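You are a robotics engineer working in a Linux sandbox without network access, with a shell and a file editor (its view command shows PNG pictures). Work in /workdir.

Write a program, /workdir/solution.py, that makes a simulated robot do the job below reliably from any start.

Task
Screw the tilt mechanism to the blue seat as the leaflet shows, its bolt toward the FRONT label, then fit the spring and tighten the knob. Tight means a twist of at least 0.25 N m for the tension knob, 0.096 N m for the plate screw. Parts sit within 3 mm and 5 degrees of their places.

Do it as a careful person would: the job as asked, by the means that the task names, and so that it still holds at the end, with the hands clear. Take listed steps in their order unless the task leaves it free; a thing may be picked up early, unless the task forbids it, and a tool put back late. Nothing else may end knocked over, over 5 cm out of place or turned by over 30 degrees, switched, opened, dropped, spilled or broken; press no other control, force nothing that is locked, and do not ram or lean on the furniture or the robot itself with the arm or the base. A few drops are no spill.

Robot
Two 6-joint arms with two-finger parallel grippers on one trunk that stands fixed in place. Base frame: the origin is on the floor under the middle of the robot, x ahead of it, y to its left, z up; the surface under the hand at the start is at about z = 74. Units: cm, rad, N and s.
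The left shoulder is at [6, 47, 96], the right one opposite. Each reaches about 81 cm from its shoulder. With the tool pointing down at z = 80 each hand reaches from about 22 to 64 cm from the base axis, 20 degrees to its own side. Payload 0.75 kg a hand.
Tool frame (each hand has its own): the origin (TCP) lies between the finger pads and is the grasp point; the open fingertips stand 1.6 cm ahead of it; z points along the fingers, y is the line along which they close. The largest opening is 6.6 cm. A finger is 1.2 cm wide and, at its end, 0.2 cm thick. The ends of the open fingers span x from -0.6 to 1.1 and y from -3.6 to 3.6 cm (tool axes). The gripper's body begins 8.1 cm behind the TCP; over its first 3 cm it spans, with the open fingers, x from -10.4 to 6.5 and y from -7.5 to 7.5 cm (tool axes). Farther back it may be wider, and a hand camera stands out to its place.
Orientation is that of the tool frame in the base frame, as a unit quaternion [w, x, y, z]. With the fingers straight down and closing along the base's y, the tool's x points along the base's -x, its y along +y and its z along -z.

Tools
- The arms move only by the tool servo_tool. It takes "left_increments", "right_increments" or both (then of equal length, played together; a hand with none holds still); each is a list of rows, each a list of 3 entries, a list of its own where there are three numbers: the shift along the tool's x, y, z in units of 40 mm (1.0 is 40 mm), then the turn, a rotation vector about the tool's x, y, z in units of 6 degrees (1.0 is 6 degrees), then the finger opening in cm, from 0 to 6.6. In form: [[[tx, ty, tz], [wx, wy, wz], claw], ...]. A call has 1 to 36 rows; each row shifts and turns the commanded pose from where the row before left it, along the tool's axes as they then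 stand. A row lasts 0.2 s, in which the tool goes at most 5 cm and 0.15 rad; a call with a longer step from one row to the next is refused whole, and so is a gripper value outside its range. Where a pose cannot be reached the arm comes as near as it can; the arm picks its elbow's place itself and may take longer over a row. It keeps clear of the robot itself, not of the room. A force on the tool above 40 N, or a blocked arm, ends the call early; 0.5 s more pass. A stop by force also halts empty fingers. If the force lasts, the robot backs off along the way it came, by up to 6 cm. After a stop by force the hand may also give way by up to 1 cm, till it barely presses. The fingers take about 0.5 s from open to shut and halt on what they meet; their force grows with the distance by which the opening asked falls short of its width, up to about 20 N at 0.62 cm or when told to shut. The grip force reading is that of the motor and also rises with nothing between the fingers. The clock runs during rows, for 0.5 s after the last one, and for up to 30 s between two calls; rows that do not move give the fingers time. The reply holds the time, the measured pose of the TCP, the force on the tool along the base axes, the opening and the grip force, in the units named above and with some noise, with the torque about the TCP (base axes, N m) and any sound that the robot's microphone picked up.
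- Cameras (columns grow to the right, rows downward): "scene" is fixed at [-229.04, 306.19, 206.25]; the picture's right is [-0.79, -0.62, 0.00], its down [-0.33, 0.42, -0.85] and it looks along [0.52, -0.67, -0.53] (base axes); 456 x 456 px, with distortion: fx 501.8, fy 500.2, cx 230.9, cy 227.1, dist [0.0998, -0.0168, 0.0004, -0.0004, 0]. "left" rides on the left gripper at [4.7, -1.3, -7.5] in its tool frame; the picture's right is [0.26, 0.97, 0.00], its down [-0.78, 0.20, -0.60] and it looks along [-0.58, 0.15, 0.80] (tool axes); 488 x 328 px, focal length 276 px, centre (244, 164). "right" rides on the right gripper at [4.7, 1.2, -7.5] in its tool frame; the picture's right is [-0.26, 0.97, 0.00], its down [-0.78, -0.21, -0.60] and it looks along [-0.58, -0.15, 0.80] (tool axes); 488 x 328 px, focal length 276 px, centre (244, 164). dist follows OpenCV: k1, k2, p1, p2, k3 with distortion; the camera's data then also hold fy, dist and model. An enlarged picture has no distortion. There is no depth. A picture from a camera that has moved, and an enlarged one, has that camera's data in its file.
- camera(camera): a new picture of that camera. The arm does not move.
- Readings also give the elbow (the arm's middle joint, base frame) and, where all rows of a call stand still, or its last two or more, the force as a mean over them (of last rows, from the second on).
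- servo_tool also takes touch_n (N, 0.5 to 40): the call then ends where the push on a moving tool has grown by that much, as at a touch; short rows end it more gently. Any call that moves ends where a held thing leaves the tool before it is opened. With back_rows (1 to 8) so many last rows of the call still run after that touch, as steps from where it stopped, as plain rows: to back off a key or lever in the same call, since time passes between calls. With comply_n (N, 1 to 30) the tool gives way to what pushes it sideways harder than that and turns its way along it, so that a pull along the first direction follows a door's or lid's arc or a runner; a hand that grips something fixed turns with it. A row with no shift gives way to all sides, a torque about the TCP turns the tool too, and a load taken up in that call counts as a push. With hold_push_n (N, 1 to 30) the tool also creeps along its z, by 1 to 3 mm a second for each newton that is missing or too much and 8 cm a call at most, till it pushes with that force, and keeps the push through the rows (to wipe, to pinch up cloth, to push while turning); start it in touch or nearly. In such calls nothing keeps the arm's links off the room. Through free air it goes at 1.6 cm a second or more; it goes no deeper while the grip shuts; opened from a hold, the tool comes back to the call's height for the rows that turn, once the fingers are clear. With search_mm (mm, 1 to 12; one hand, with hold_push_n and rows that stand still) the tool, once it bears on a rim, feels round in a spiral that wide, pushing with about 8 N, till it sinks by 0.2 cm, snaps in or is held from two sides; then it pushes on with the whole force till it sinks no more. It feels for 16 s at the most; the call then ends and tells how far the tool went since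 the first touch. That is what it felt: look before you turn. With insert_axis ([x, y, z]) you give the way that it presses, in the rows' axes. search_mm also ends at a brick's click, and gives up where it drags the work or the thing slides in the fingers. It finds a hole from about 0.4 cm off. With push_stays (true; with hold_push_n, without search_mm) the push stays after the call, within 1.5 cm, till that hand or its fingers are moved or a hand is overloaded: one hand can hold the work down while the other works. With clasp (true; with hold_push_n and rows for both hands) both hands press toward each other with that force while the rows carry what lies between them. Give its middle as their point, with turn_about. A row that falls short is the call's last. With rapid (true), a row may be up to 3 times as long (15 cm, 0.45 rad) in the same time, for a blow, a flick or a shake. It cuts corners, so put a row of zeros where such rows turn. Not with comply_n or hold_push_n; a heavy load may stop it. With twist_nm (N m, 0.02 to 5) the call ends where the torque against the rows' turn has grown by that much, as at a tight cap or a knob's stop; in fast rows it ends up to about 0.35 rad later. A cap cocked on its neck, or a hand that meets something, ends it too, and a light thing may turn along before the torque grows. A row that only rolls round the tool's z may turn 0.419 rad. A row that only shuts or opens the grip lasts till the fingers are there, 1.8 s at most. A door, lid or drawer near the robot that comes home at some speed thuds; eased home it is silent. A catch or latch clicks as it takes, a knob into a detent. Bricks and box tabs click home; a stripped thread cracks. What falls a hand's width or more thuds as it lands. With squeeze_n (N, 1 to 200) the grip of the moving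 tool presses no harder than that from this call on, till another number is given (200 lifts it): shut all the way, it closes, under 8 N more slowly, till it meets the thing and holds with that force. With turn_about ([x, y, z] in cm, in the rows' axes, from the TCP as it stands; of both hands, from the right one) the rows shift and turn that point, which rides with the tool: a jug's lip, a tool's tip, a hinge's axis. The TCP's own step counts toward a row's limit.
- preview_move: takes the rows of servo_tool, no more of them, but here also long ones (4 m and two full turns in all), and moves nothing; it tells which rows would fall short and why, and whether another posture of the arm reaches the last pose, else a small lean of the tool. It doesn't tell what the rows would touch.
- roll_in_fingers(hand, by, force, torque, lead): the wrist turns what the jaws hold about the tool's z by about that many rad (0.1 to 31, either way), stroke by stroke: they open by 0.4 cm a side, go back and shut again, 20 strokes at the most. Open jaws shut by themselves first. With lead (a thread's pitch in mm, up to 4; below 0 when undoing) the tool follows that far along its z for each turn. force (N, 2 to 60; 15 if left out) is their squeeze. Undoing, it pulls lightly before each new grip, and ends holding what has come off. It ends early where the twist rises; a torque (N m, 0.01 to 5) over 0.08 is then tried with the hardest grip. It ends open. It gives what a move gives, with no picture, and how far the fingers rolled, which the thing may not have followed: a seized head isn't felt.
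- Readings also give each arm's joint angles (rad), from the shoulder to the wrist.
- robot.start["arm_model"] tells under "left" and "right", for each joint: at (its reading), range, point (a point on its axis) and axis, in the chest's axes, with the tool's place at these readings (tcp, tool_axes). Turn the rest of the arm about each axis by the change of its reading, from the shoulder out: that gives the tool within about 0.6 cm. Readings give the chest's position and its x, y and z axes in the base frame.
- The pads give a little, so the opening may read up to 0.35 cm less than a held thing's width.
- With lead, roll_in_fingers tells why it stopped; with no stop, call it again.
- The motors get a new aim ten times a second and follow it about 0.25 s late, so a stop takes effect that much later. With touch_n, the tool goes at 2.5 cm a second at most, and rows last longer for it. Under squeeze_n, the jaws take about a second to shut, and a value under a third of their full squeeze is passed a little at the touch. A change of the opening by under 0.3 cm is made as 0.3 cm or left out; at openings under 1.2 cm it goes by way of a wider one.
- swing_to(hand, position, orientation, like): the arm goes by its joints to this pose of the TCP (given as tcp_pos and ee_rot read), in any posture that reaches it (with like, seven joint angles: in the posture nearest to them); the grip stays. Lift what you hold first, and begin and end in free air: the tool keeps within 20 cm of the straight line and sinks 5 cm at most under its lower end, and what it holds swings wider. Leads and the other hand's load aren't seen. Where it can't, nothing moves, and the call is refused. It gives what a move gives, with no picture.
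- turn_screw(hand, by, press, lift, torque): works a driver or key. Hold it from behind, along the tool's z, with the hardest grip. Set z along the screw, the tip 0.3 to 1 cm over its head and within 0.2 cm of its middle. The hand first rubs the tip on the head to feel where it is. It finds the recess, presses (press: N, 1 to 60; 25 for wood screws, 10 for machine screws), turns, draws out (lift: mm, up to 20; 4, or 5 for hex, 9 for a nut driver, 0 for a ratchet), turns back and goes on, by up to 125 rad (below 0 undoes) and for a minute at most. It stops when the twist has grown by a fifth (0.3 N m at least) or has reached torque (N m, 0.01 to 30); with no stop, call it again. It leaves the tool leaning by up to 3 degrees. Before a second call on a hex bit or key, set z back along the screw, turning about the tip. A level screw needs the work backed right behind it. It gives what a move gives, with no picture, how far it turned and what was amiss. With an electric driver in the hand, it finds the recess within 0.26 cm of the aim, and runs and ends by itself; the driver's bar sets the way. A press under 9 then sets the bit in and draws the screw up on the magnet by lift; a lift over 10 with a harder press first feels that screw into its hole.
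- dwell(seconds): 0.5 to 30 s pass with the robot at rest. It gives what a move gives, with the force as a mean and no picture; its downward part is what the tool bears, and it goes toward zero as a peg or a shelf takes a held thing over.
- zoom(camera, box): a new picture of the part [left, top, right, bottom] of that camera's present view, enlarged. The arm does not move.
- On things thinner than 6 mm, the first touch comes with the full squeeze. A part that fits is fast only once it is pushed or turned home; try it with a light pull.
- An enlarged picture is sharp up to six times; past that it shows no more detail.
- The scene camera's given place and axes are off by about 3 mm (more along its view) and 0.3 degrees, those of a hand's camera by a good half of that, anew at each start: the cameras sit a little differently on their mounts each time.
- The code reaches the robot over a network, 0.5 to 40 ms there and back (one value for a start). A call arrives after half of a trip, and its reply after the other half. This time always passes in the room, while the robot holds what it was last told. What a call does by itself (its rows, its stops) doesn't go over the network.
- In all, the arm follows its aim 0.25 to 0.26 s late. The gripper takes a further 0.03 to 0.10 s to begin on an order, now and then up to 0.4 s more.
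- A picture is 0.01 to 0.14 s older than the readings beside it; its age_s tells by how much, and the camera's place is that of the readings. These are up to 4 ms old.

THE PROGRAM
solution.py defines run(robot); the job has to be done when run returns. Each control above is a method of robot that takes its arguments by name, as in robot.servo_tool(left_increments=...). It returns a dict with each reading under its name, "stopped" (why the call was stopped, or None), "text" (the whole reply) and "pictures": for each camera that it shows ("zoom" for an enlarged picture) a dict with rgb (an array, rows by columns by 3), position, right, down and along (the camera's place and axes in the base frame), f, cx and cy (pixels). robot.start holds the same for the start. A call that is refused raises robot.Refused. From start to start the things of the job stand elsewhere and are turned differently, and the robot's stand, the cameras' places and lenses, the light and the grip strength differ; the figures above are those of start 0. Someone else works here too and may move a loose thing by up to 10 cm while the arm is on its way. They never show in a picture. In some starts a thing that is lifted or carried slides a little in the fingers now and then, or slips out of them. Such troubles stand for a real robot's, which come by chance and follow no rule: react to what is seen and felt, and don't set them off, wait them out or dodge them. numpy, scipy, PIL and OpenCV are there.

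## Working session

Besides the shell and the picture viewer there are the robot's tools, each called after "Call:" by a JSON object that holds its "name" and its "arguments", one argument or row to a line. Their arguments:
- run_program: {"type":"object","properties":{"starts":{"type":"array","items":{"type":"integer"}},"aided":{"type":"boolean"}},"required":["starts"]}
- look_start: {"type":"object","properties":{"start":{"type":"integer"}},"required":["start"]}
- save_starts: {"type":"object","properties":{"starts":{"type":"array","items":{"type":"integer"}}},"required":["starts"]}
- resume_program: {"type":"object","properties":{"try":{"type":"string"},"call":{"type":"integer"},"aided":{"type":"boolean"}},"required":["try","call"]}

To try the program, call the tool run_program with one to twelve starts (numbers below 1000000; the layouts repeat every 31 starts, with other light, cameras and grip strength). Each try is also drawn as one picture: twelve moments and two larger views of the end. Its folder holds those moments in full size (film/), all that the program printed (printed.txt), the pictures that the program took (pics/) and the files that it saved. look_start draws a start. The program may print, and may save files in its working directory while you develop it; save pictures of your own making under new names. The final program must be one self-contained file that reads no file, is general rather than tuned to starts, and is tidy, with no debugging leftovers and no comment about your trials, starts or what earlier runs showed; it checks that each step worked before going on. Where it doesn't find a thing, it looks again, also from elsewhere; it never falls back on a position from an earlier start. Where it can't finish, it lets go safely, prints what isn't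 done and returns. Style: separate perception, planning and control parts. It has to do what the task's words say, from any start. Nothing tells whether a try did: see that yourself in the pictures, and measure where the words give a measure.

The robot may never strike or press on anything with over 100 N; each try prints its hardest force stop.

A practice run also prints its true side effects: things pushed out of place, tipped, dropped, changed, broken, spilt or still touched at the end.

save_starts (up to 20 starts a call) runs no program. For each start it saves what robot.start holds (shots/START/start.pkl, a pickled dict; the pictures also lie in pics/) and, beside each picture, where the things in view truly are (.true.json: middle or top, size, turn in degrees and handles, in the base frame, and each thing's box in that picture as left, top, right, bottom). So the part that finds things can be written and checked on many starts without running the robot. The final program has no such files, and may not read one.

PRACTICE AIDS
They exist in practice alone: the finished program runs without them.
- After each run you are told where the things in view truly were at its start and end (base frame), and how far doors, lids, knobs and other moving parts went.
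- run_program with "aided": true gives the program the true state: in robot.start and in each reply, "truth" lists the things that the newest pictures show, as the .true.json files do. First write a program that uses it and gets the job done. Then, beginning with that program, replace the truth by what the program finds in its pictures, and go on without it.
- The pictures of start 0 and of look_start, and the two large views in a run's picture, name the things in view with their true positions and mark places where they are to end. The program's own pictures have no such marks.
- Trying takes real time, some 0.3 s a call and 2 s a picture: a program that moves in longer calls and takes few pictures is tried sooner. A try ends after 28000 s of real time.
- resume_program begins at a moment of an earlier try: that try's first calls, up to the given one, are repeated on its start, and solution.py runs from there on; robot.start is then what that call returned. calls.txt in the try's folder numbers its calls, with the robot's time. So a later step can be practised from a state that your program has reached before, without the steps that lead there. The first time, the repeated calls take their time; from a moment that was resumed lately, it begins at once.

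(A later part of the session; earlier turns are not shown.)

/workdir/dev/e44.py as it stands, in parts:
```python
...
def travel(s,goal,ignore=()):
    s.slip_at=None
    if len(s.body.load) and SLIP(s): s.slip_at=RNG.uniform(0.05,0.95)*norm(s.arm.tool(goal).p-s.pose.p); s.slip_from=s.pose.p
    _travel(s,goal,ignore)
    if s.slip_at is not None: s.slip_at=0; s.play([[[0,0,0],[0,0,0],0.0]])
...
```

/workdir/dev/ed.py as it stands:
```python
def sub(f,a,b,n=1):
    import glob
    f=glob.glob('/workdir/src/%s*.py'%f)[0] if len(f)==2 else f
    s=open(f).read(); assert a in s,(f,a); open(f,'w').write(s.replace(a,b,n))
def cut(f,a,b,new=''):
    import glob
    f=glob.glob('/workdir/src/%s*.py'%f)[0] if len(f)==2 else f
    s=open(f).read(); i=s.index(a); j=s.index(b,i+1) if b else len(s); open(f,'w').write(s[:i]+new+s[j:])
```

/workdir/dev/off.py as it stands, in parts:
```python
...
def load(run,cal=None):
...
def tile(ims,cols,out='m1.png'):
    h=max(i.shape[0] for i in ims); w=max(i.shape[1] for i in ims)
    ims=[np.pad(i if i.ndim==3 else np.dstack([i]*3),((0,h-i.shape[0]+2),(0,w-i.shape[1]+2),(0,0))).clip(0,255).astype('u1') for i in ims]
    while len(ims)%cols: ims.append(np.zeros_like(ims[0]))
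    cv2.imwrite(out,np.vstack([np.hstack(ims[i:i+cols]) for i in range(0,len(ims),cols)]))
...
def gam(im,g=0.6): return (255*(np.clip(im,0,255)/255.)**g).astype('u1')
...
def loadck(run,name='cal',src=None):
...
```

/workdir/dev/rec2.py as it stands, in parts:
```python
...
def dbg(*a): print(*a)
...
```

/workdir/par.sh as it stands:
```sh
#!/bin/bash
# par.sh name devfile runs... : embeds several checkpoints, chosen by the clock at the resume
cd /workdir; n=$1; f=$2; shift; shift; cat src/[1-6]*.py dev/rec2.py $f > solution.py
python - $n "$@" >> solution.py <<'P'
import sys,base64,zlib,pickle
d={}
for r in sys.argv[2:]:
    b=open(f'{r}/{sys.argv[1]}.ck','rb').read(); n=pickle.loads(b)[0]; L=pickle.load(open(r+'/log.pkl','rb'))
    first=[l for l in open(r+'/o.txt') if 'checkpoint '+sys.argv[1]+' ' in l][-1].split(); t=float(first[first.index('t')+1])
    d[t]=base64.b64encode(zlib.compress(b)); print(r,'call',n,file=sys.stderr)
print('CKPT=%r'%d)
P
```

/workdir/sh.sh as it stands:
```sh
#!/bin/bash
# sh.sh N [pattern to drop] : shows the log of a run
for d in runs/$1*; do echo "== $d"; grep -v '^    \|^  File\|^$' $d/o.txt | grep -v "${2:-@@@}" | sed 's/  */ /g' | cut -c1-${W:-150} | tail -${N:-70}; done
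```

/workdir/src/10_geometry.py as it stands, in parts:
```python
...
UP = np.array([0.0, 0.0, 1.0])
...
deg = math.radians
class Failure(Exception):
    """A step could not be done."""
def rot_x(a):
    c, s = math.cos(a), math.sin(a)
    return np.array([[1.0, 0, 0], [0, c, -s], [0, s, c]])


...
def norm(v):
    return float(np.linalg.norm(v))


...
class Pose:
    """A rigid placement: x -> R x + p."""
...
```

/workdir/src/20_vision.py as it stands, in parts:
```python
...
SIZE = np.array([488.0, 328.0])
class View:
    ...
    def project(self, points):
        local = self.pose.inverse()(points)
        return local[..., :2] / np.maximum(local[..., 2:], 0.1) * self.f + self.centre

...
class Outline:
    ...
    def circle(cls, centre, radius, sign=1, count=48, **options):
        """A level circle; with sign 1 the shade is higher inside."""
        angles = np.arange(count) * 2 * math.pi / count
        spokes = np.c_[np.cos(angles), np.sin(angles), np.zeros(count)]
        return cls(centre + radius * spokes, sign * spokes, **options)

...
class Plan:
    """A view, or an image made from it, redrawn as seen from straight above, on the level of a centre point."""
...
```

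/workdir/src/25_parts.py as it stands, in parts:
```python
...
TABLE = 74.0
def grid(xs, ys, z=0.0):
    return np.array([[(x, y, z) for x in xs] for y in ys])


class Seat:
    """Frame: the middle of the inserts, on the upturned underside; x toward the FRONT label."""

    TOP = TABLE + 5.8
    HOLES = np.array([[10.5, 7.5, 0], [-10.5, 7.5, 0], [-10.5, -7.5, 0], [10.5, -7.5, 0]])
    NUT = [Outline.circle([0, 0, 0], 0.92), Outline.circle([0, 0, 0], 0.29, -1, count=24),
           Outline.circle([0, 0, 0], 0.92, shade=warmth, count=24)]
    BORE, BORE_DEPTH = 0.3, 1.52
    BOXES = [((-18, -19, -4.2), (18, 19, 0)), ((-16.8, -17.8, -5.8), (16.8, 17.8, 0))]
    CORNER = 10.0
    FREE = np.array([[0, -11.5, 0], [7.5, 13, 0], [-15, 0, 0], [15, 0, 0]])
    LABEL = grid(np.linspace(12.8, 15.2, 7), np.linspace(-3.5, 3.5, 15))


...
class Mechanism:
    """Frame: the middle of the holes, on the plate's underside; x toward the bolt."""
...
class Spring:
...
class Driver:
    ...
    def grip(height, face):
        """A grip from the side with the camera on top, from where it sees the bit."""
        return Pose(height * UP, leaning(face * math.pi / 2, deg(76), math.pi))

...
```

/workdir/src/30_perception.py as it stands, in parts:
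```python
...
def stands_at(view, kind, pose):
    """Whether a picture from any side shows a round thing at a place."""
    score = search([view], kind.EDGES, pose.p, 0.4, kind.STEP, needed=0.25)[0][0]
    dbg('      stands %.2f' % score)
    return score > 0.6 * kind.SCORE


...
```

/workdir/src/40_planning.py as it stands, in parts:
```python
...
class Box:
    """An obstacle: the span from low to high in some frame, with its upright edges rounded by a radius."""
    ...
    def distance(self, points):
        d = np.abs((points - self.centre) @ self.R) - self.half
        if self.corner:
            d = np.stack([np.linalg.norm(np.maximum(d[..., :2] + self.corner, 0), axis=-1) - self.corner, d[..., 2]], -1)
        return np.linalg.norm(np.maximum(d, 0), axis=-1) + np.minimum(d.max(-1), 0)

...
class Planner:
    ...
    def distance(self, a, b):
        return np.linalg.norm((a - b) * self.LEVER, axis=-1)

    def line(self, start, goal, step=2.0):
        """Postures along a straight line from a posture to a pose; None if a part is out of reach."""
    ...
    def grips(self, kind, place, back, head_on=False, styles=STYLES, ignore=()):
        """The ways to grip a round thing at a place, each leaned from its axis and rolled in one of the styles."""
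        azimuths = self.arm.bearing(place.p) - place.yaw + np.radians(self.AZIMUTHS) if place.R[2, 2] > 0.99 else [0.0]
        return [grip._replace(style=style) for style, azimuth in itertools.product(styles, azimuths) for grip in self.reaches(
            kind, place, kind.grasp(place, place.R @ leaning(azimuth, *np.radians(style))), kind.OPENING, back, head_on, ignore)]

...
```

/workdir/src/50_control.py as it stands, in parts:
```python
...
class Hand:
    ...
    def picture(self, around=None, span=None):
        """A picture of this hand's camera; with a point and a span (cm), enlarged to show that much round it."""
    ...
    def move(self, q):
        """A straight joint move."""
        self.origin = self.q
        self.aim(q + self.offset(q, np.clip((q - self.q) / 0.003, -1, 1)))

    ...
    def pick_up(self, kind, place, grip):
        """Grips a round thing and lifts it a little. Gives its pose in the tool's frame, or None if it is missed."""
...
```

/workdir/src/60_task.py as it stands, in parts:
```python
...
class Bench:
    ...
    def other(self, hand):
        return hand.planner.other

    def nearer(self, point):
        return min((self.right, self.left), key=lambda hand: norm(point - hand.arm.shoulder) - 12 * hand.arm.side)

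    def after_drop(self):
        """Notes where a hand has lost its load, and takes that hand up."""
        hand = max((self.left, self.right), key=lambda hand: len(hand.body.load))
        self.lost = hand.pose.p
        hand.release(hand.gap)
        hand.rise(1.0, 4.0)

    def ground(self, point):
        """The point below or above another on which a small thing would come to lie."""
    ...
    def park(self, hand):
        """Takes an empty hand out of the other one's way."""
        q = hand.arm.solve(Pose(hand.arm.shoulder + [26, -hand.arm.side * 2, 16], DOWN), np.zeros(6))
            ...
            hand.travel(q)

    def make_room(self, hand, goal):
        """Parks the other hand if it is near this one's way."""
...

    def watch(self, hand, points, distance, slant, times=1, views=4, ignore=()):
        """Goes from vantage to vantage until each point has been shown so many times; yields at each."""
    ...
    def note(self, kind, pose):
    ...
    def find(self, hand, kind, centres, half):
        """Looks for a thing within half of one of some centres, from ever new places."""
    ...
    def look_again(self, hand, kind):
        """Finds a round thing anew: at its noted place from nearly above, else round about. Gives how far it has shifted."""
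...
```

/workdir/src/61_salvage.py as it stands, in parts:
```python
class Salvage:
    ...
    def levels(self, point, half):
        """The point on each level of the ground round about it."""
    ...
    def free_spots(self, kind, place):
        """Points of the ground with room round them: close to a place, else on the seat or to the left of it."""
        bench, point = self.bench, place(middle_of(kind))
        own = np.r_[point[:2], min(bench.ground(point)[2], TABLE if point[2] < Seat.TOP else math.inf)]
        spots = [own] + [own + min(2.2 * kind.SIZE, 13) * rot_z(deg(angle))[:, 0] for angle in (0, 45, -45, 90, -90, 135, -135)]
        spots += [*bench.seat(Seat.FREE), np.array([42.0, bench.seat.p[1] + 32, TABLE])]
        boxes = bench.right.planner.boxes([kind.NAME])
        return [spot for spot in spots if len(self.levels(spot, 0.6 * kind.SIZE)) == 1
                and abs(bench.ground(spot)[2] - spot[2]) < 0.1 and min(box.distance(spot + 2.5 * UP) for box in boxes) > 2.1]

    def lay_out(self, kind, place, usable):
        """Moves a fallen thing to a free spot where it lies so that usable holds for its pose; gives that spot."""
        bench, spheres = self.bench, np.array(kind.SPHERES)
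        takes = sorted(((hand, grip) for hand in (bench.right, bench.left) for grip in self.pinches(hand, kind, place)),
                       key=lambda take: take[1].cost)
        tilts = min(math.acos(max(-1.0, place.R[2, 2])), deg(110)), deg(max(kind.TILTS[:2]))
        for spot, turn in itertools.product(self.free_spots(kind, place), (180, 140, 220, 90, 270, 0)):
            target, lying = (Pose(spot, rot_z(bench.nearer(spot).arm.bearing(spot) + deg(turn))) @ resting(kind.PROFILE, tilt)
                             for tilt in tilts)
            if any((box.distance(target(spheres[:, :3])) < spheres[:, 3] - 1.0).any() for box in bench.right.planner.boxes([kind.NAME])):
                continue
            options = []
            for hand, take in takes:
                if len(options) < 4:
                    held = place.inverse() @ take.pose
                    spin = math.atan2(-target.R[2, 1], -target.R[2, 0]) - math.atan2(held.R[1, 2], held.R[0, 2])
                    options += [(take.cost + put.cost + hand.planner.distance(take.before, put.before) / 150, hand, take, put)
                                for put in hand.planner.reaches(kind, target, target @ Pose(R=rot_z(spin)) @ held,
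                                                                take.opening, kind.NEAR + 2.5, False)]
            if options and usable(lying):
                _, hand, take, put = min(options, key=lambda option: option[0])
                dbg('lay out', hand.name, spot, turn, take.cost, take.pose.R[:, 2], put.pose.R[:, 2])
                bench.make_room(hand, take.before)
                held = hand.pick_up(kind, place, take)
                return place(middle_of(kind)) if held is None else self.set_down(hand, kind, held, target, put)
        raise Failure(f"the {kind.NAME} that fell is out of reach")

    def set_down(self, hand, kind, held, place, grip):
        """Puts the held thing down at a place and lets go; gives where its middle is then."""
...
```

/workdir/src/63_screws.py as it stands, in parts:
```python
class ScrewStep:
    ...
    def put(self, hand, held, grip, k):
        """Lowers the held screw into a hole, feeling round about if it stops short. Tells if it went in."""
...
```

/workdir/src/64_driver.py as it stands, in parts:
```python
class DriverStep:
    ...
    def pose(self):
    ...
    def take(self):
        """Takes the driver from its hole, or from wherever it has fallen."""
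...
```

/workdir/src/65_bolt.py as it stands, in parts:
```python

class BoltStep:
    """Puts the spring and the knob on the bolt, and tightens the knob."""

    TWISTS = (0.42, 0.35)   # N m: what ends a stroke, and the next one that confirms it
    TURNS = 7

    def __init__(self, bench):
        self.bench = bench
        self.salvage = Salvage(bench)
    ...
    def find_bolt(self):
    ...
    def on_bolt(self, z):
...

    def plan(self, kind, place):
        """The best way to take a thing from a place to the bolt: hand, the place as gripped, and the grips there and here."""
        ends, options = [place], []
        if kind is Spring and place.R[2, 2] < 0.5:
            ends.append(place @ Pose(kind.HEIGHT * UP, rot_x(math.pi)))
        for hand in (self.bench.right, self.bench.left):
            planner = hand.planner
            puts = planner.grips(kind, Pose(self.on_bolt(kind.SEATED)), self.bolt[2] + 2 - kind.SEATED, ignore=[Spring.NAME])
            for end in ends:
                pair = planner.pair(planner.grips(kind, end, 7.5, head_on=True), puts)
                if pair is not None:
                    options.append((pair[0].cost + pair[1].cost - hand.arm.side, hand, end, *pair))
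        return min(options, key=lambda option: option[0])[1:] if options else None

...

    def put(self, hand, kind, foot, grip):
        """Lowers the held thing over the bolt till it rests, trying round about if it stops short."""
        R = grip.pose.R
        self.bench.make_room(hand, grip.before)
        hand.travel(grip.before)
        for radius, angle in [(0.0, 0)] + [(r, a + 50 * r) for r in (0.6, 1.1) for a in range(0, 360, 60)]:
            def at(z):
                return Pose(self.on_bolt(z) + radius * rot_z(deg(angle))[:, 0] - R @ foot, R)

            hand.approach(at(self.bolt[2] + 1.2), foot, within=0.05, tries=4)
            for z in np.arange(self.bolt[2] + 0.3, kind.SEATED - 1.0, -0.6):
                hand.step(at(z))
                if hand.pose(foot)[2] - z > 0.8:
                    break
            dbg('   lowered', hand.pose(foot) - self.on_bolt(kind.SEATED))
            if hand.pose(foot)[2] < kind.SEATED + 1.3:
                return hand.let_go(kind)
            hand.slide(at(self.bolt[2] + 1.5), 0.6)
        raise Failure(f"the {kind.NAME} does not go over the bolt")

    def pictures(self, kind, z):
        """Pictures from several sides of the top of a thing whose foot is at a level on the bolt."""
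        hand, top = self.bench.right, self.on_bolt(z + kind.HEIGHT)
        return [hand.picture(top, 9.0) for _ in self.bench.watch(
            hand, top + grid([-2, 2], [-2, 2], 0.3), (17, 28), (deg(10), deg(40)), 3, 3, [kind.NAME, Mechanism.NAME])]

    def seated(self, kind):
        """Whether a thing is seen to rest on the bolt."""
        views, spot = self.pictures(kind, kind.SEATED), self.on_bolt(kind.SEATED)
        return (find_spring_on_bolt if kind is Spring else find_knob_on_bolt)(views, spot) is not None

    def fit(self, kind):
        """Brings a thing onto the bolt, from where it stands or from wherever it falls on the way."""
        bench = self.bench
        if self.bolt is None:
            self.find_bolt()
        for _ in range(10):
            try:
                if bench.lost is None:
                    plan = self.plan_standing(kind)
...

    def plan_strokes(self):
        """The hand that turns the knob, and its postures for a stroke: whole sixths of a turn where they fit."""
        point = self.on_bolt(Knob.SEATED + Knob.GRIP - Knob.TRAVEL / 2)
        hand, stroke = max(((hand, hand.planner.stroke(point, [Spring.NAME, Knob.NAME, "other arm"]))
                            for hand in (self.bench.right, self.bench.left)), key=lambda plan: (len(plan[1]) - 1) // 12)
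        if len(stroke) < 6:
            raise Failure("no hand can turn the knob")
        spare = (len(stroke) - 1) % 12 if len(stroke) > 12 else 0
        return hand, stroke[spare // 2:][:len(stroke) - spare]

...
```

```bash
cd /workdir && cat > /tmp/e.py <<'E'
exec(open('dev/ed.py').read())
cut('65','    def plan(self, kind, place):','    def put(self','''    def plan(self, kind, place, spot=None):
        """The best way to carry a thing from a place to the bolt, or to a spot if one is given; None if there is none."""
        goal, ends, options = Pose(self.on_bolt(kind.SEATED) if spot is None else spot), [place], []
        if kind is Spring and place.R[2, 2] < 0.5:
            ends.append(place @ Pose(kind.HEIGHT * UP, rot_x(math.pi)))
        for hand in (self.bench.right, self.bench.left):
            planner = hand.planner
            puts = planner.grips(kind, goal, self.bolt[2] + 2 - kind.SEATED, ignore=[Spring.NAME])
            for end in ends if puts else ():
                pair = planner.pair(planner.grips(kind, end, 7.5, head_on=True), puts)
                if pair is not None:
                    options.append(Carry(pair[0].cost + pair[1].cost - hand.arm.side, hand, end, *pair, spot))
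        return min(options, key=lambda carry: carry.cost, default=None)

    def plan_relay(self, kind, place):
        """The best way to a free spot from where the thing can be carried to the bolt."""
        options = []
        for spot in self.salvage.free_spots(kind, place):
            second = self.plan(kind, Pose(spot))
            first = second and self.plan(kind, place, spot)
            if first:
                options.append(first._replace(cost=first.cost + second.cost + (spot[2] > TABLE)))
        if not options:
            raise Failure(f"no grip carries the {kind.NAME} to the bolt")
        return min(options, key=lambda carry: carry.cost)

    def plan_standing(self, kind):
        """Finds a standing thing anew, and checks from just before the grip that it is still there; gives the plan."""
        bench = self.bench
        for attempt in range(6):
            looker = bench.nearer(bench.places[kind].p)
            bench.park(bench.other(looker))
            shift, place = bench.look_again(looker, kind), bench.places[kind]
            carry = self.plan(kind, place) or self.plan_relay(kind, place)
            dbg('carry', carry.hand.name, carry.cost, carry.take.style, carry.spot)
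            bench.make_room(carry.hand, carry.take.before)
            carry.hand.grip(kind.OPENING)
            carry.hand.travel(carry.take.before)
            if stands_at(carry.hand.picture(), kind, place) or (attempt and shift < 0.5):
                return carry
        raise Failure(f"the {kind.NAME} is not seen to stay at its place")

''')
cut('65','    def pictures(self','    def seated(','''    def pictures(self, kind, z):
        """Pictures from several sides of the top of a thing whose foot is at a level on the bolt."""
        bench, top = self.bench, self.on_bolt(z + kind.HEIGHT)
        hand = min((bench.right, bench.left), key=lambda hand: norm(hand.pose.p - top))
        return [hand.picture(top, 9.0) for _ in bench.watch(
            hand, top + grid([-2, 2], [-2, 2], 0.3), (17, 28), (deg(10), deg(40)), 3, 3, [kind.NAME, Mechanism.NAME])]

''')
cut('65','    def fit(self, kind):','    def plan_strokes','''    def move(self, kind, carry):
        """Carries a thing as planned, and notes where it is to be looked for then."""
        bench, hand = self.bench, carry.hand
        bench.make_room(hand, carry.take.before)
        held = hand.pick_up(kind, carry.place, carry.take)
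        if held is None:
            bench.lost = carry.place.p
        elif carry.spot is None:
            self.put(hand, kind, held.p, carry.put)
            bench.lost = self.bolt
        else:
            self.salvage.set_down(hand, kind, held, Pose(carry.spot), carry.put)
            bench.note(kind, Pose(carry.spot))

    def fit(self, kind):
        """Brings a thing onto the bolt, from where it stands or from wherever it falls on the way."""
        bench = self.bench
        if self.bolt is None:
            self.find_bolt()
        for _ in range(12):
            try:
                if bench.lost is None:
                    self.move(kind, self.plan_standing(kind))
                elif norm((bench.lost - self.bolt)[:2]) < 4 and self.seated(kind):
                    bench.lost = None
                    return bench.note(kind, Pose(self.on_bolt(kind.SEATED)))
                else:
                    place = self.salvage.find(kind, bench.lost, [bench.places[Knob if kind is Spring else Spring].p])
                    bench.lost, carry = place.p, self.plan(kind, place)
                    if carry is not None:
                        self.move(kind, carry)
                    else:
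                        bench.lost = self.salvage.lay_out(kind, place, lambda other: self.plan(kind, other))
            except Dropped:
                bench.after_drop()
                dbg('TROUBLE', bench.lost)
        raise Failure(f"the {kind.NAME} could not be put on the bolt")

''')
sub('65','class BoltStep:','Carry = namedtuple("Carry", "cost hand place take put spot")\n\n\nclass BoltStep:')
sub('61','''        spots += [*bench.seat(Seat.FREE), np.array([42.0, bench.seat.p[1] + 32, TABLE])]''','''        x, y, _ = bench.seat.p
        spots += [*bench.seat(Seat.FREE), np.array([max(x - 26, 24), 0.0, TABLE]), np.array([42.0, y + 32, TABLE])]''')
sub('61','close to a place, else on the seat or to the left of it.','close to a place, else on the seat, before it or to its left.')
sub('25','FREE = np.array([[0, -11.5, 0], [7.5, 13, 0], [-15, 0, 0], [15, 0, 0]])','FREE = np.array([[0, -11.5, 0], [7.5, 13, 0], [-15, 0, 0]])')
E
python /tmp/e.py; grep -n 'SHOULDER\|blocked\|travel False' runs/101_start12[67]/o.txt runs/098_start118/o.txt | cut -c1-260; ./par.sh driver dev/e44.py runs/101_start126
```

```text
runs/101_start126/o.txt:204:#771 travel False [array([61., -3., 99.]), array([52.,  1., 93.]), array([ 39.,  -0., 101.]), array([ 33.,   0., 101.])]
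runs/101_start126/o.txt:206:#774 travel False [array([38.,  0., 94.]), array([ 55.,  -7., 106.]), array([ 63., -34., 111.]), array([ 63., -34.,  99.])]
runs/101_start126/o.txt:248:<run_path>.Bumped: right hand: stopped (right hand): the arm was blocked; the commanded pose is now the measured one
runs/101_start126/o.txt:256:#829 travel False [array([ 64., -34.,  98.]), array([ 63., -31., 111.]), array([ 60., -22., 111.]), array([ 33.,  -0., 102.])]
runs/101_start126/o.txt:317:#982 travel False [array([ 33.,   0., 102.]), array([ 59., -19., 109.]), array([ 63., -30., 112.]), array([ 63., -34., 100.])]
runs/101_start127/o.txt:158:#813 travel False [array([ 74., -34.,  98.]), array([ 63., -34., 107.]), array([48., -5., 98.])]
runs/101_start127/o.txt:189:#885 travel False [array([63., -5., 99.]), array([ 51.,  -3., 105.]), array([ 37.,  -0., 101.])]
runs/101_start127/o.txt:255:#1047 travel False [array([ 74., -33.,  98.]), array([ 68., -32.,  99.]), array([ 69., -30., 101.]), array([ 74., -34.,  99.])]
runs/101_start127/o.txt:293:<run_path>.Bumped: right hand: stopped (right hand): the arm was blocked; the commanded pose is now the measured one
runs/101_start127/o.txt:298:#1099 travel False [array([ 74., -33.,  98.]), array([ 65., -35.,  98.]), array([ 67., -34., 102.]), array([ 74., -33.,  99.])]
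runs/101_start127/o.txt:299:#1101 SHOULDER [-0.079  0.75   1.056  1.22   1.131  1.534] [-0.08   0.683  1.064  1.207  1.124  1.535] [1005.183]
runs/098_start118/o.txt:399:#1225 travel False [array([65., -9., 99.]), array([ 64., -14.,  99.]), array([ 56.,  -3., 107.]), array([ 38.,   0., 102.])]
runs/098_start118/o.txt:438:<run_path>.Bumped: right hand: stopped (right hand): the arm was blocked; the commanded pose is now the measured one
runs/098_start118/o.txt:446:#1289 travel False [array([ 61., -38.,  98.]), array([ 61., -38., 114.]), array([ 57., -19., 106.]), array([ 38.,  -0., 102.])]
runs/098_start118/o.txt:493:#1399 travel False [array([ 38.,  -0., 102.]), array([ 61., -38., 114.]), array([ 61., -38., 100.])]runs/101_start126 call 1051
```

Call:
{"name": "resume_program", "arguments": {
  "try": "runs/101_start126",
  "call": 1051
}}

```text
start 126: the program ran to its end; ended at 1344 s after 197 calls; force stops 0; side effects: ty spring on the floor; picture: runs/102_start126/film.png
truly, at the start (base frame, cm): blue typist seat middle [52.2, 5.0, 76.9], turned 93.0 degrees; tilt mechanism middle [53.1, 44.4, 78.9], turned -20.0 degrees; tension spring middle [49.4, -20.3, 76.0], turned -72.0 degrees; tension knob middle [43.7, -30.5, 76.4], turned -48.0 degrees; electric cross screwdriver middle [63.5, -34.6, 89.9], turned -89.0 degrees; cross screwdriver middle [63.4, -26.3, 84.1], turned -89.0 degrees; way bar (green end pushed in: it drives in; red: o middle [63.0, -34.7, 84.8], slid to 0.5 (shut -0.5, open 0.5); tool block middle [63.5, -30.4, 77.5], turned -89.0 degrees
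truly, at the end (base frame, cm): blue typist seat middle [52.1, 5.0, 76.9], turned 93.0 degrees; tilt mechanism middle [46.8, 4.8, 84.7], turned 93.0 degrees; tension knob middle [43.7, -30.5, 76.4], turned -48.0 degrees; plate screw middle [59.1, 15.9, 79.5], turned -163.0 degrees; electric cross screwdriver middle [63.5, -34.4, 89.9], turned -102.0 degrees; cross screwdriver middle [63.2, -26.1, 84.1], turned -89.0 degrees; way bar (green end pushed in: it drives in; red: o middle [63.0, -34.4, 84.8], slid to 0.5 (shut -0.5, open 0.5); tool block middle [63.4, -30.4, 77.5], turned -89.0 degrees
truly, parts that move: way bar (green end pushed in: it drives in; red: o slides from -5 (shut) to 5 (open) mm: 5 at the start, 5 to 5 on the way, 5 at the end
spring Failure('the spring was not found')
spring Failure('the spring was not found')
spring Failure('the spring was not found')
```

```bash
cd /workdir && N=400 W=200 ./sh.sh 102 | head -20; ls runs/102_start126/film | head -20
```

```text
== runs/102_start126
#1054 bolt 0.66 [-0.04 0.06 0. ]
#1060 carry right 0.6238632518547481 (0, 0) [25.877 0. 74. ]
#1066 stands 0.71
#1072 gap 2.79 [-0.029 0.051 -0.124] (0, 0) [ 0. -0. -1.]
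#1076 travel True [array([ 49., -20., 80.]), array([ 46., -15., 85.]), array([30., -2., 89.]), array([26., -0., 84.])]
#1137 STEPFAIL Traceback (most recent call last):
<run_path>.Failure: the spring was not found
#1186 STEPFAIL Traceback (most recent call last):
<run_path>.Failure: the spring was not found
#1243 STEPFAIL Traceback (most recent call last):
<run_path>.Failure: the spring was not found
#1248 real 208 s, 198 calls
00_0s.png
01_45s.png
02_93s.png
03_132s.png
04_212s.png
05_324s.png
06_495s.png
07_646s.png
08_799s.png
09_933s.png
10_1148s.png
11_1344s.png
```

View /workdir/runs/102_start126/film.png

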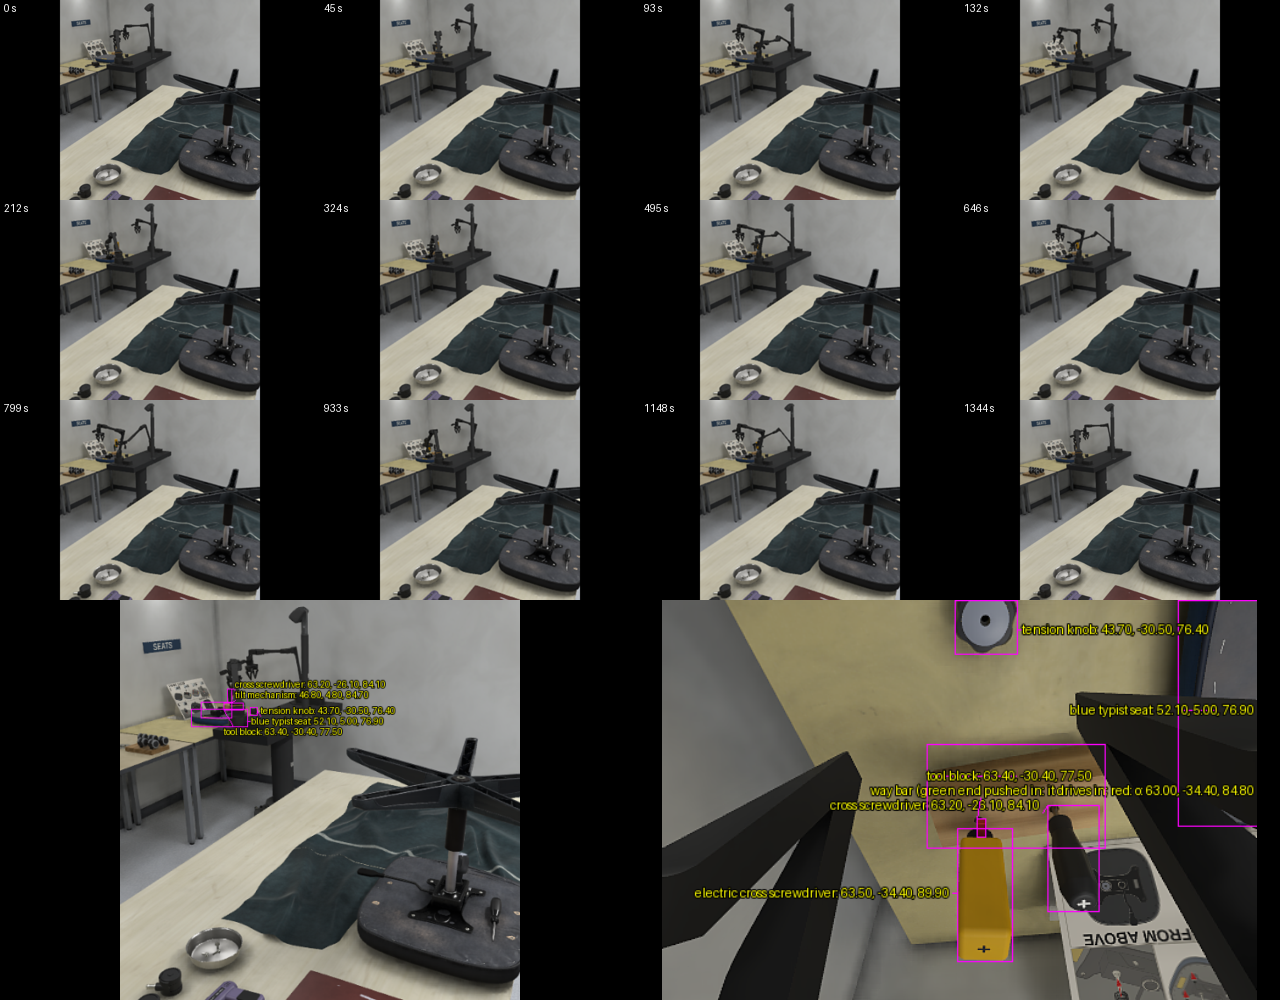

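```bash
cd /workdir && cat > t85.py <<'E'
exec(open('dev/off.py').read())
ims=[]
for run in sys.argv[1:]:
    J,V,L=loadck(run,'right'); n=pickle.load(open(run+'/right.ck','rb'))[0]
    acc=[]
    for i,v in V.items():
        if i<n and v.f<300 and v.pose.p[2]>98:
            p=Plan(v,np.array([55,0,74.]),70,0.33); im=p.image.copy()
            pts=np.dstack(np.meshgrid(*[np.arange(len(im))-len(im)//2]*2))*0.33+[55,0]
            P=np.dstack([pts,np.full(pts.shape[:2],74.)]); uv=v.project(P); ok=p.seen&((uv>2)&(uv<SIZE-2)).all(-1)
            im[~ok]=np.nan; acc.append(im)
    m=np.nan_to_num(np.nanmedian(acc,axis=0))[...,::-1]
    m=np.ascontiguousarray(gam(m,0.8)); c=len(m)//2
    for x in (20,30): cv2.line(m,(int(c+(x-55)/0.33),0),(int(c+(x-55)/0.33),len(m)),(0,0,255),1)
    cv2.circle(m,(int(c+(J.seat.p[0]-55)/0.33),int(c+J.seat.p[1]/0.33)),3,(0,255,0),-1)
    ims.append(m[::-1]); print(run,J.seat.p,np.degrees(J.seat.yaw))
tile(ims,3)
E
python t85.py runs/101_start126 runs/101_start127 runs/101_start132 runs/101_start124 runs/101_start125 runs/101_start128 2>&1 | grep -v Warn
```

```text
  m=np.nan_to_num(np.nanmedian(acc,axis=0))[...,::-1]
runs/101_start126 [51.877  5.221 79.8  ] 93.44151956719759
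runs/101_start127 [56.084  4.705 79.8  ] -89.95766721220092
runs/101_start132 [41.64  -1.361 79.8  ] -92.88559077750669
runs/101_start124 [46.938  4.221 79.8  ] -89.30637932462113
runs/101_start125 [61.333  6.626 79.8  ] -91.59225481411777
runs/101_start128 [45.857  1.07  79.8  ] -89.25397772672348
```

View /workdir/m1.png

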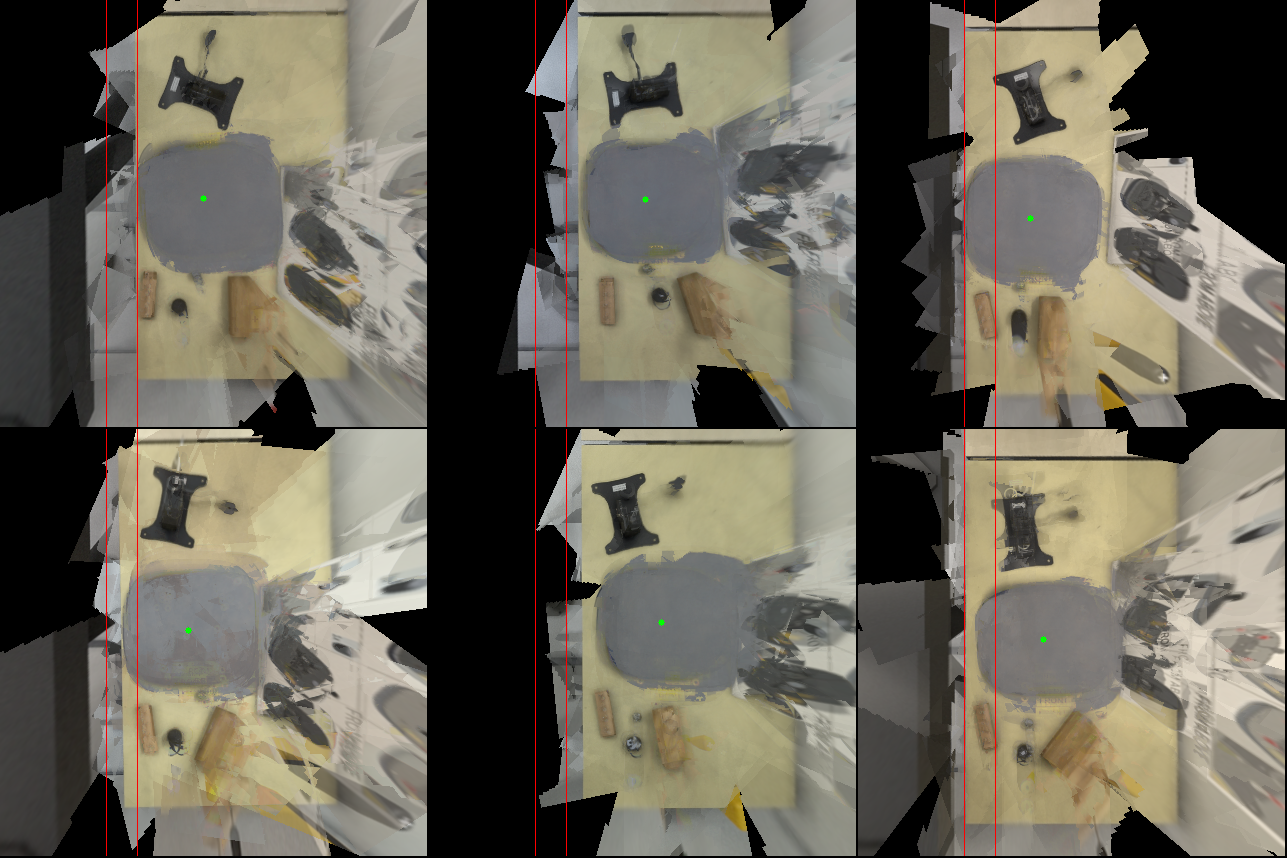

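```bash
cd /workdir && cat > /tmp/e.py <<'E'
exec(open('dev/ed.py').read())
cut('61','''        x, y, _ = bench.seat.p''','''    def lay_out''','''        spots += [*bench.seat(Seat.FREE), np.r_[bench.seat.p[:2] + [-10, 31], TABLE]]
        boxes, safe = bench.right.planner.boxes([kind.NAME]), Box((-17, -50, -9), (20, 50, 9), Pose(bench.seat.p))
        return [spot for spot in spots if safe.distance(spot) < 0 and len(self.levels(spot, 0.6 * kind.SIZE)) == 1
                and abs(bench.ground(spot)[2] - spot[2]) < 0.1 and min(box.distance(spot + 2.5 * UP) for box in boxes) > 2.1]

''')
sub('61','"""Points of the ground with room round them: close to a place, else on the seat, before it or to its left."""','"""Points of the ground with room round them, far from the table\'s edges: near a place, on the seat or left of it."""')
sub('25','FREE = np.array([[0, -11.5, 0], [7.5, 13, 0], [-15, 0, 0]])','FREE = np.array([[0, -11.5, 0], [6.5, 13, 0], [-15, 0, 0], [-6.5, -13, 0], [6.5, -13, 0]])')
sub('65','''        """The best way to a free spot from where the thing can be carried to the bolt."""''','''        """The best way to a free spot from where the thing can be carried to the bolt; None if there is none."""''')
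sub('65','''                options.append(first._replace(cost=first.cost + second.cost + (spot[2] > TABLE)))
        if not options:
            raise Failure(f"no grip carries the {kind.NAME} to the bolt")
        return min(options, key=lambda carry: carry.cost)
''','''                options.append(first._replace(cost=first.cost + second.cost))
        return min(options, key=lambda carry: carry.cost, default=None)
''')
sub('65','''            dbg('carry', carry''','''            if carry is None:
                raise Failure(f"no grip carries the {kind.NAME} to the bolt")
            dbg('carry', carry''')
sub('65','''            self.salvage.set_down(hand, kind, held, Pose(carry.spot), carry.put)
            bench.note(kind, Pose(carry.spot))
''','''            bench.lost = self.salvage.set_down(hand, kind, held, Pose(carry.spot), carry.put)
''')
sub('65','place.p, self.plan(kind, place)\n','place.p, self.plan(kind, place) or self.plan_relay(kind, place)\n')
E
python /tmp/e.py; ./par.sh driver dev/e44.py runs/101_start126;  python t83.py runs/101_start126 768 776; python t83.py runs/098_start118 1222 1232;  python t83.py runs/101_start127 1040 1054
```

```text
768 swing_to  {} t 830.7 [61.11, -3.74, 98.54] q6 -1.635 F [-0.6, -0.9, -4.2] T [-0.01, 0.01, 0.08] gap 4.17 33.4  []
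769 dwell  {'seconds': 0.5} t 831.7 [61.12, -3.74, 98.58] q6 -1.635 F [-0.7, -1.4, -4.7] T [0.01, -0.05, 0.06] gap 4.17 32.8  []
770 camera
771 zoom
772 swing_to  {} t 833.5 [58.55, 0.3, 97.33] q6 -1.967 F [1.7, 1.5, -4.5] T [-0.01, 0.0, -0.05] gap 4.17 32.9  []
773 swing_to  {} t 834.8 [52.87, 0.56, 93.14] q6 -2.33 F [2.5, 2.2, -4.7] T [0.01, -0.03, -0.04] gap 4.17 32.8  []
774 swing_to  {} t 836.4 [39.16, -0.19, 94.98] q6 -1.99 F [-2.9, -2.3, -2.3] T [0.05, 0.09, 0.01] gap 4.17 32.8 stopped (right hand): the arm was blocked; the commanded pose is now the measured one []
775 swing_to  {} t 838.1 [56.21, -7.93, 107.01] q6 -1.686 F [0.7, 0.5, -5.5] T [0.01, 0.03, 0.1] gap 4.17 32.8  []
1222 swing_to  {} t 1289.5 [64.69, -7.17, 99.4] q6 -1.759 F [-0.9, -1.9, -4.3] T [-0.01, 0.01, 0.13] gap 4.17 21.6  []
1223 dwell  {'seconds': 0.5} t 1290.5 [64.7, -7.17, 99.44] q6 -1.759 F [-0.2, -0.9, -5.0] T [0.0, 0.01, 0.15] gap 4.17 21.2  []
1224 camera
1225 zoom
1226 swing_to  {} t 1292.6 [63.14, -12.43, 100.05] q6 -1.4 F [2.6, 3.6, -2.3] T [0.04, 0.09, 0.06] gap 4.17 20.9  []
1227 swing_to  {} t 1293.5 [54.34, -0.22, 102.92] q6 -1.576 F [6.8, 13.8, -11.6] T [-0.06, -0.09, -0.12] gap 4.17 21.4  []
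1228 swing_to  {} t 1294.6 [55.33, -0.5, 102.07] q6 -1.597 F [-1.4, -2.3, -2.2] T [-0.01, -0.01, 0.1] gap 4.17 21.6 stopped (right hand): the arm was blocked; the commanded pose is now the measured one []
1229 servo_tool 14 {} t 1298.3 [59.5, -11.68, 115.81] q6 -1.866 F [2.1, 3.2, -5.5] T [-0.01, -0.09, 0.07] gap 4.17 20.5  []
1230 servo_tool 16 {} t 1302.1 [61.35, -34.07, 112.6] q6 -1.508 F [4.3, 3.4, -2.5] T [0.08, 0.0, 0.06] gap 4.17 20.5  []
1231 servo_tool 12 {} t 1305.0 [60.88, -36.39, 102.26] q6 -1.107 F [0.5, -0.1, -2.2] T [0.06, 0.06, 0.09] gap 4.17 20.4  []
1040 swing_to  {} t 1089.2 [74.18, -34.21, 89.61] q6 0.817 F [-3.8, -1.2, -3.8] T [-0.08, 0.2, -0.05] gap 4.19 20.2  []
1041 swing_to  {} t 1090.1 [74.29, -34.24, 91.09] q6 0.97 F [-3.7, -1.1, -4.3] T [-0.07, 0.2, -0.06] gap 4.19 19.9  []
1042 swing_to  {} t 1091.0 [74.32, -34.11, 92.28] q6 1.068 F [-2.8, -0.1, -3.0] T [-0.08, 0.13, -0.07] gap 4.18 19.8  []
1043 swing_to  {} t 1091.8 [74.33, -34.15, 93.55] q6 1.152 F [-3.2, 0.3, -3.7] T [-0.05, 0.12, -0.11] gap 4.18 20.0  []
1044 swing_to  {} t 1092.6 [74.31, -34.0, 94.85] q6 1.227 F [-3.5, 0.3, -3.6] T [0.0, 0.01, -0.11] gap 4.18 20.0  []
1045 swing_to  {} t 1093.4 [74.31, -34.01, 96.13] q6 1.302 F [-2.9, 0.3, -3.9] T [0.01, 0.02, -0.09] gap 4.18 20.7  []
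1046 swing_to  {} t 1094.2 [74.29, -33.97, 97.3] q6 1.349 F [-1.5, 0.0, -3.1] T [0.05, -0.01, -0.06] gap 4.18 19.8  []
1047 swing_to  {} t 1095.0 [74.3, -33.9, 98.43] q6 1.4 F [-2.4, 0.1, -3.4] T [0.02, -0.01, -0.07] gap 4.18 20.0  []
1048 swing_to  {} t 1097.7 [69.32, -33.36, 99.01] q6 0.627 F [1.2, -0.1, -1.3] T [-0.1, 0.04, -0.01] gap 4.18 19.2  []
1049 swing_to  {} t 1099.0 [70.28, -30.98, 94.33] q6 0.517 F [-1.0, 0.0, -2.3] T [-0.04, -0.05, -0.07] gap 4.18 19.8 stopped (right hand): the arm was blocked; the commanded pose is now the measured one []
1050 servo_tool 9 {} t 1101.5 [70.82, -31.37, 103.48] q6 0.735 F [1.4, -0.2, -5.4] T [0.06, -0.03, 0.05] gap 4.18 19.6  []
1051 servo_tool 9 {} t 1103.8 [74.43, -34.92, 102.19] q6 1.295 F [-3.9, -1.6, -2.5] T [0.05, -0.02, 0.1] gap 4.18 19.7  []
1052 dwell  {'seconds': 0.5} t 1104.8 [74.44, -34.91, 102.19] q6 1.295 F [-4.5, -1.6, -2.1] T [0.08, 0.0, 0.1] gap 4.18 19.4  []
1053 cameraruns/101_start126 call 1051
```

Call:
{"name": "resume_program", "arguments": {
  "try": "runs/101_start126",
  "call": 1051
}}

```text
start 126: the program ran to its end; ended at 1767 s after 325 calls; force stops 0; side effects: none; picture: runs/103_start126/film.png
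truly, at the start (base frame, cm): blue typist seat middle [52.2, 5.0, 76.9], turned 93.0 degrees; tilt mechanism middle [53.1, 44.4, 78.9], turned -20.0 degrees; tension spring middle [49.4, -20.3, 76.0], turned -72.0 degrees; tension knob middle [43.7, -30.5, 76.4], turned -48.0 degrees; electric cross screwdriver middle [63.5, -34.6, 89.9], turned -89.0 degrees; cross screwdriver middle [63.4, -26.3, 84.1], turned -89.0 degrees; way bar (green end pushed in: it drives in; red: o middle [63.0, -34.7, 84.8], slid to 0.5 (shut -0.5, open 0.5); tool block middle [63.5, -30.4, 77.5], turned -89.0 degrees
truly, at the end (base frame, cm): blue typist seat middle [52.1, 5.0, 76.9], turned 93.0 degrees; tilt mechanism middle [46.8, 4.8, 84.7], turned 93.0 degrees; tension knob middle [51.8, 10.6, 87.7], turned 62.0 degrees; plate screw middle [59.1, 15.9, 79.5], turned -163.0 degrees; plate screw middle [44.1, 15.1, 79.5], turned -101.0 degrees; electric cross screwdriver middle [63.5, -34.4, 89.9], turned -102.0 degrees; cross screwdriver middle [63.2, -26.1, 84.1], turned -89.0 degrees; way bar (green end pushed in: it drives in; red: o middle [63.0, -34.4, 84.8], slid to 0.5 (shut -0.5, open 0.5); tool block middle [63.4, -30.4, 77.5], turned -89.0 degrees
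truly, parts that move: way bar (green end pushed in: it drives in; red: o slides from -5 (shut) to 5 (open) mm: 5 at the start, 5 to 5 on the way, 5 at the end
```

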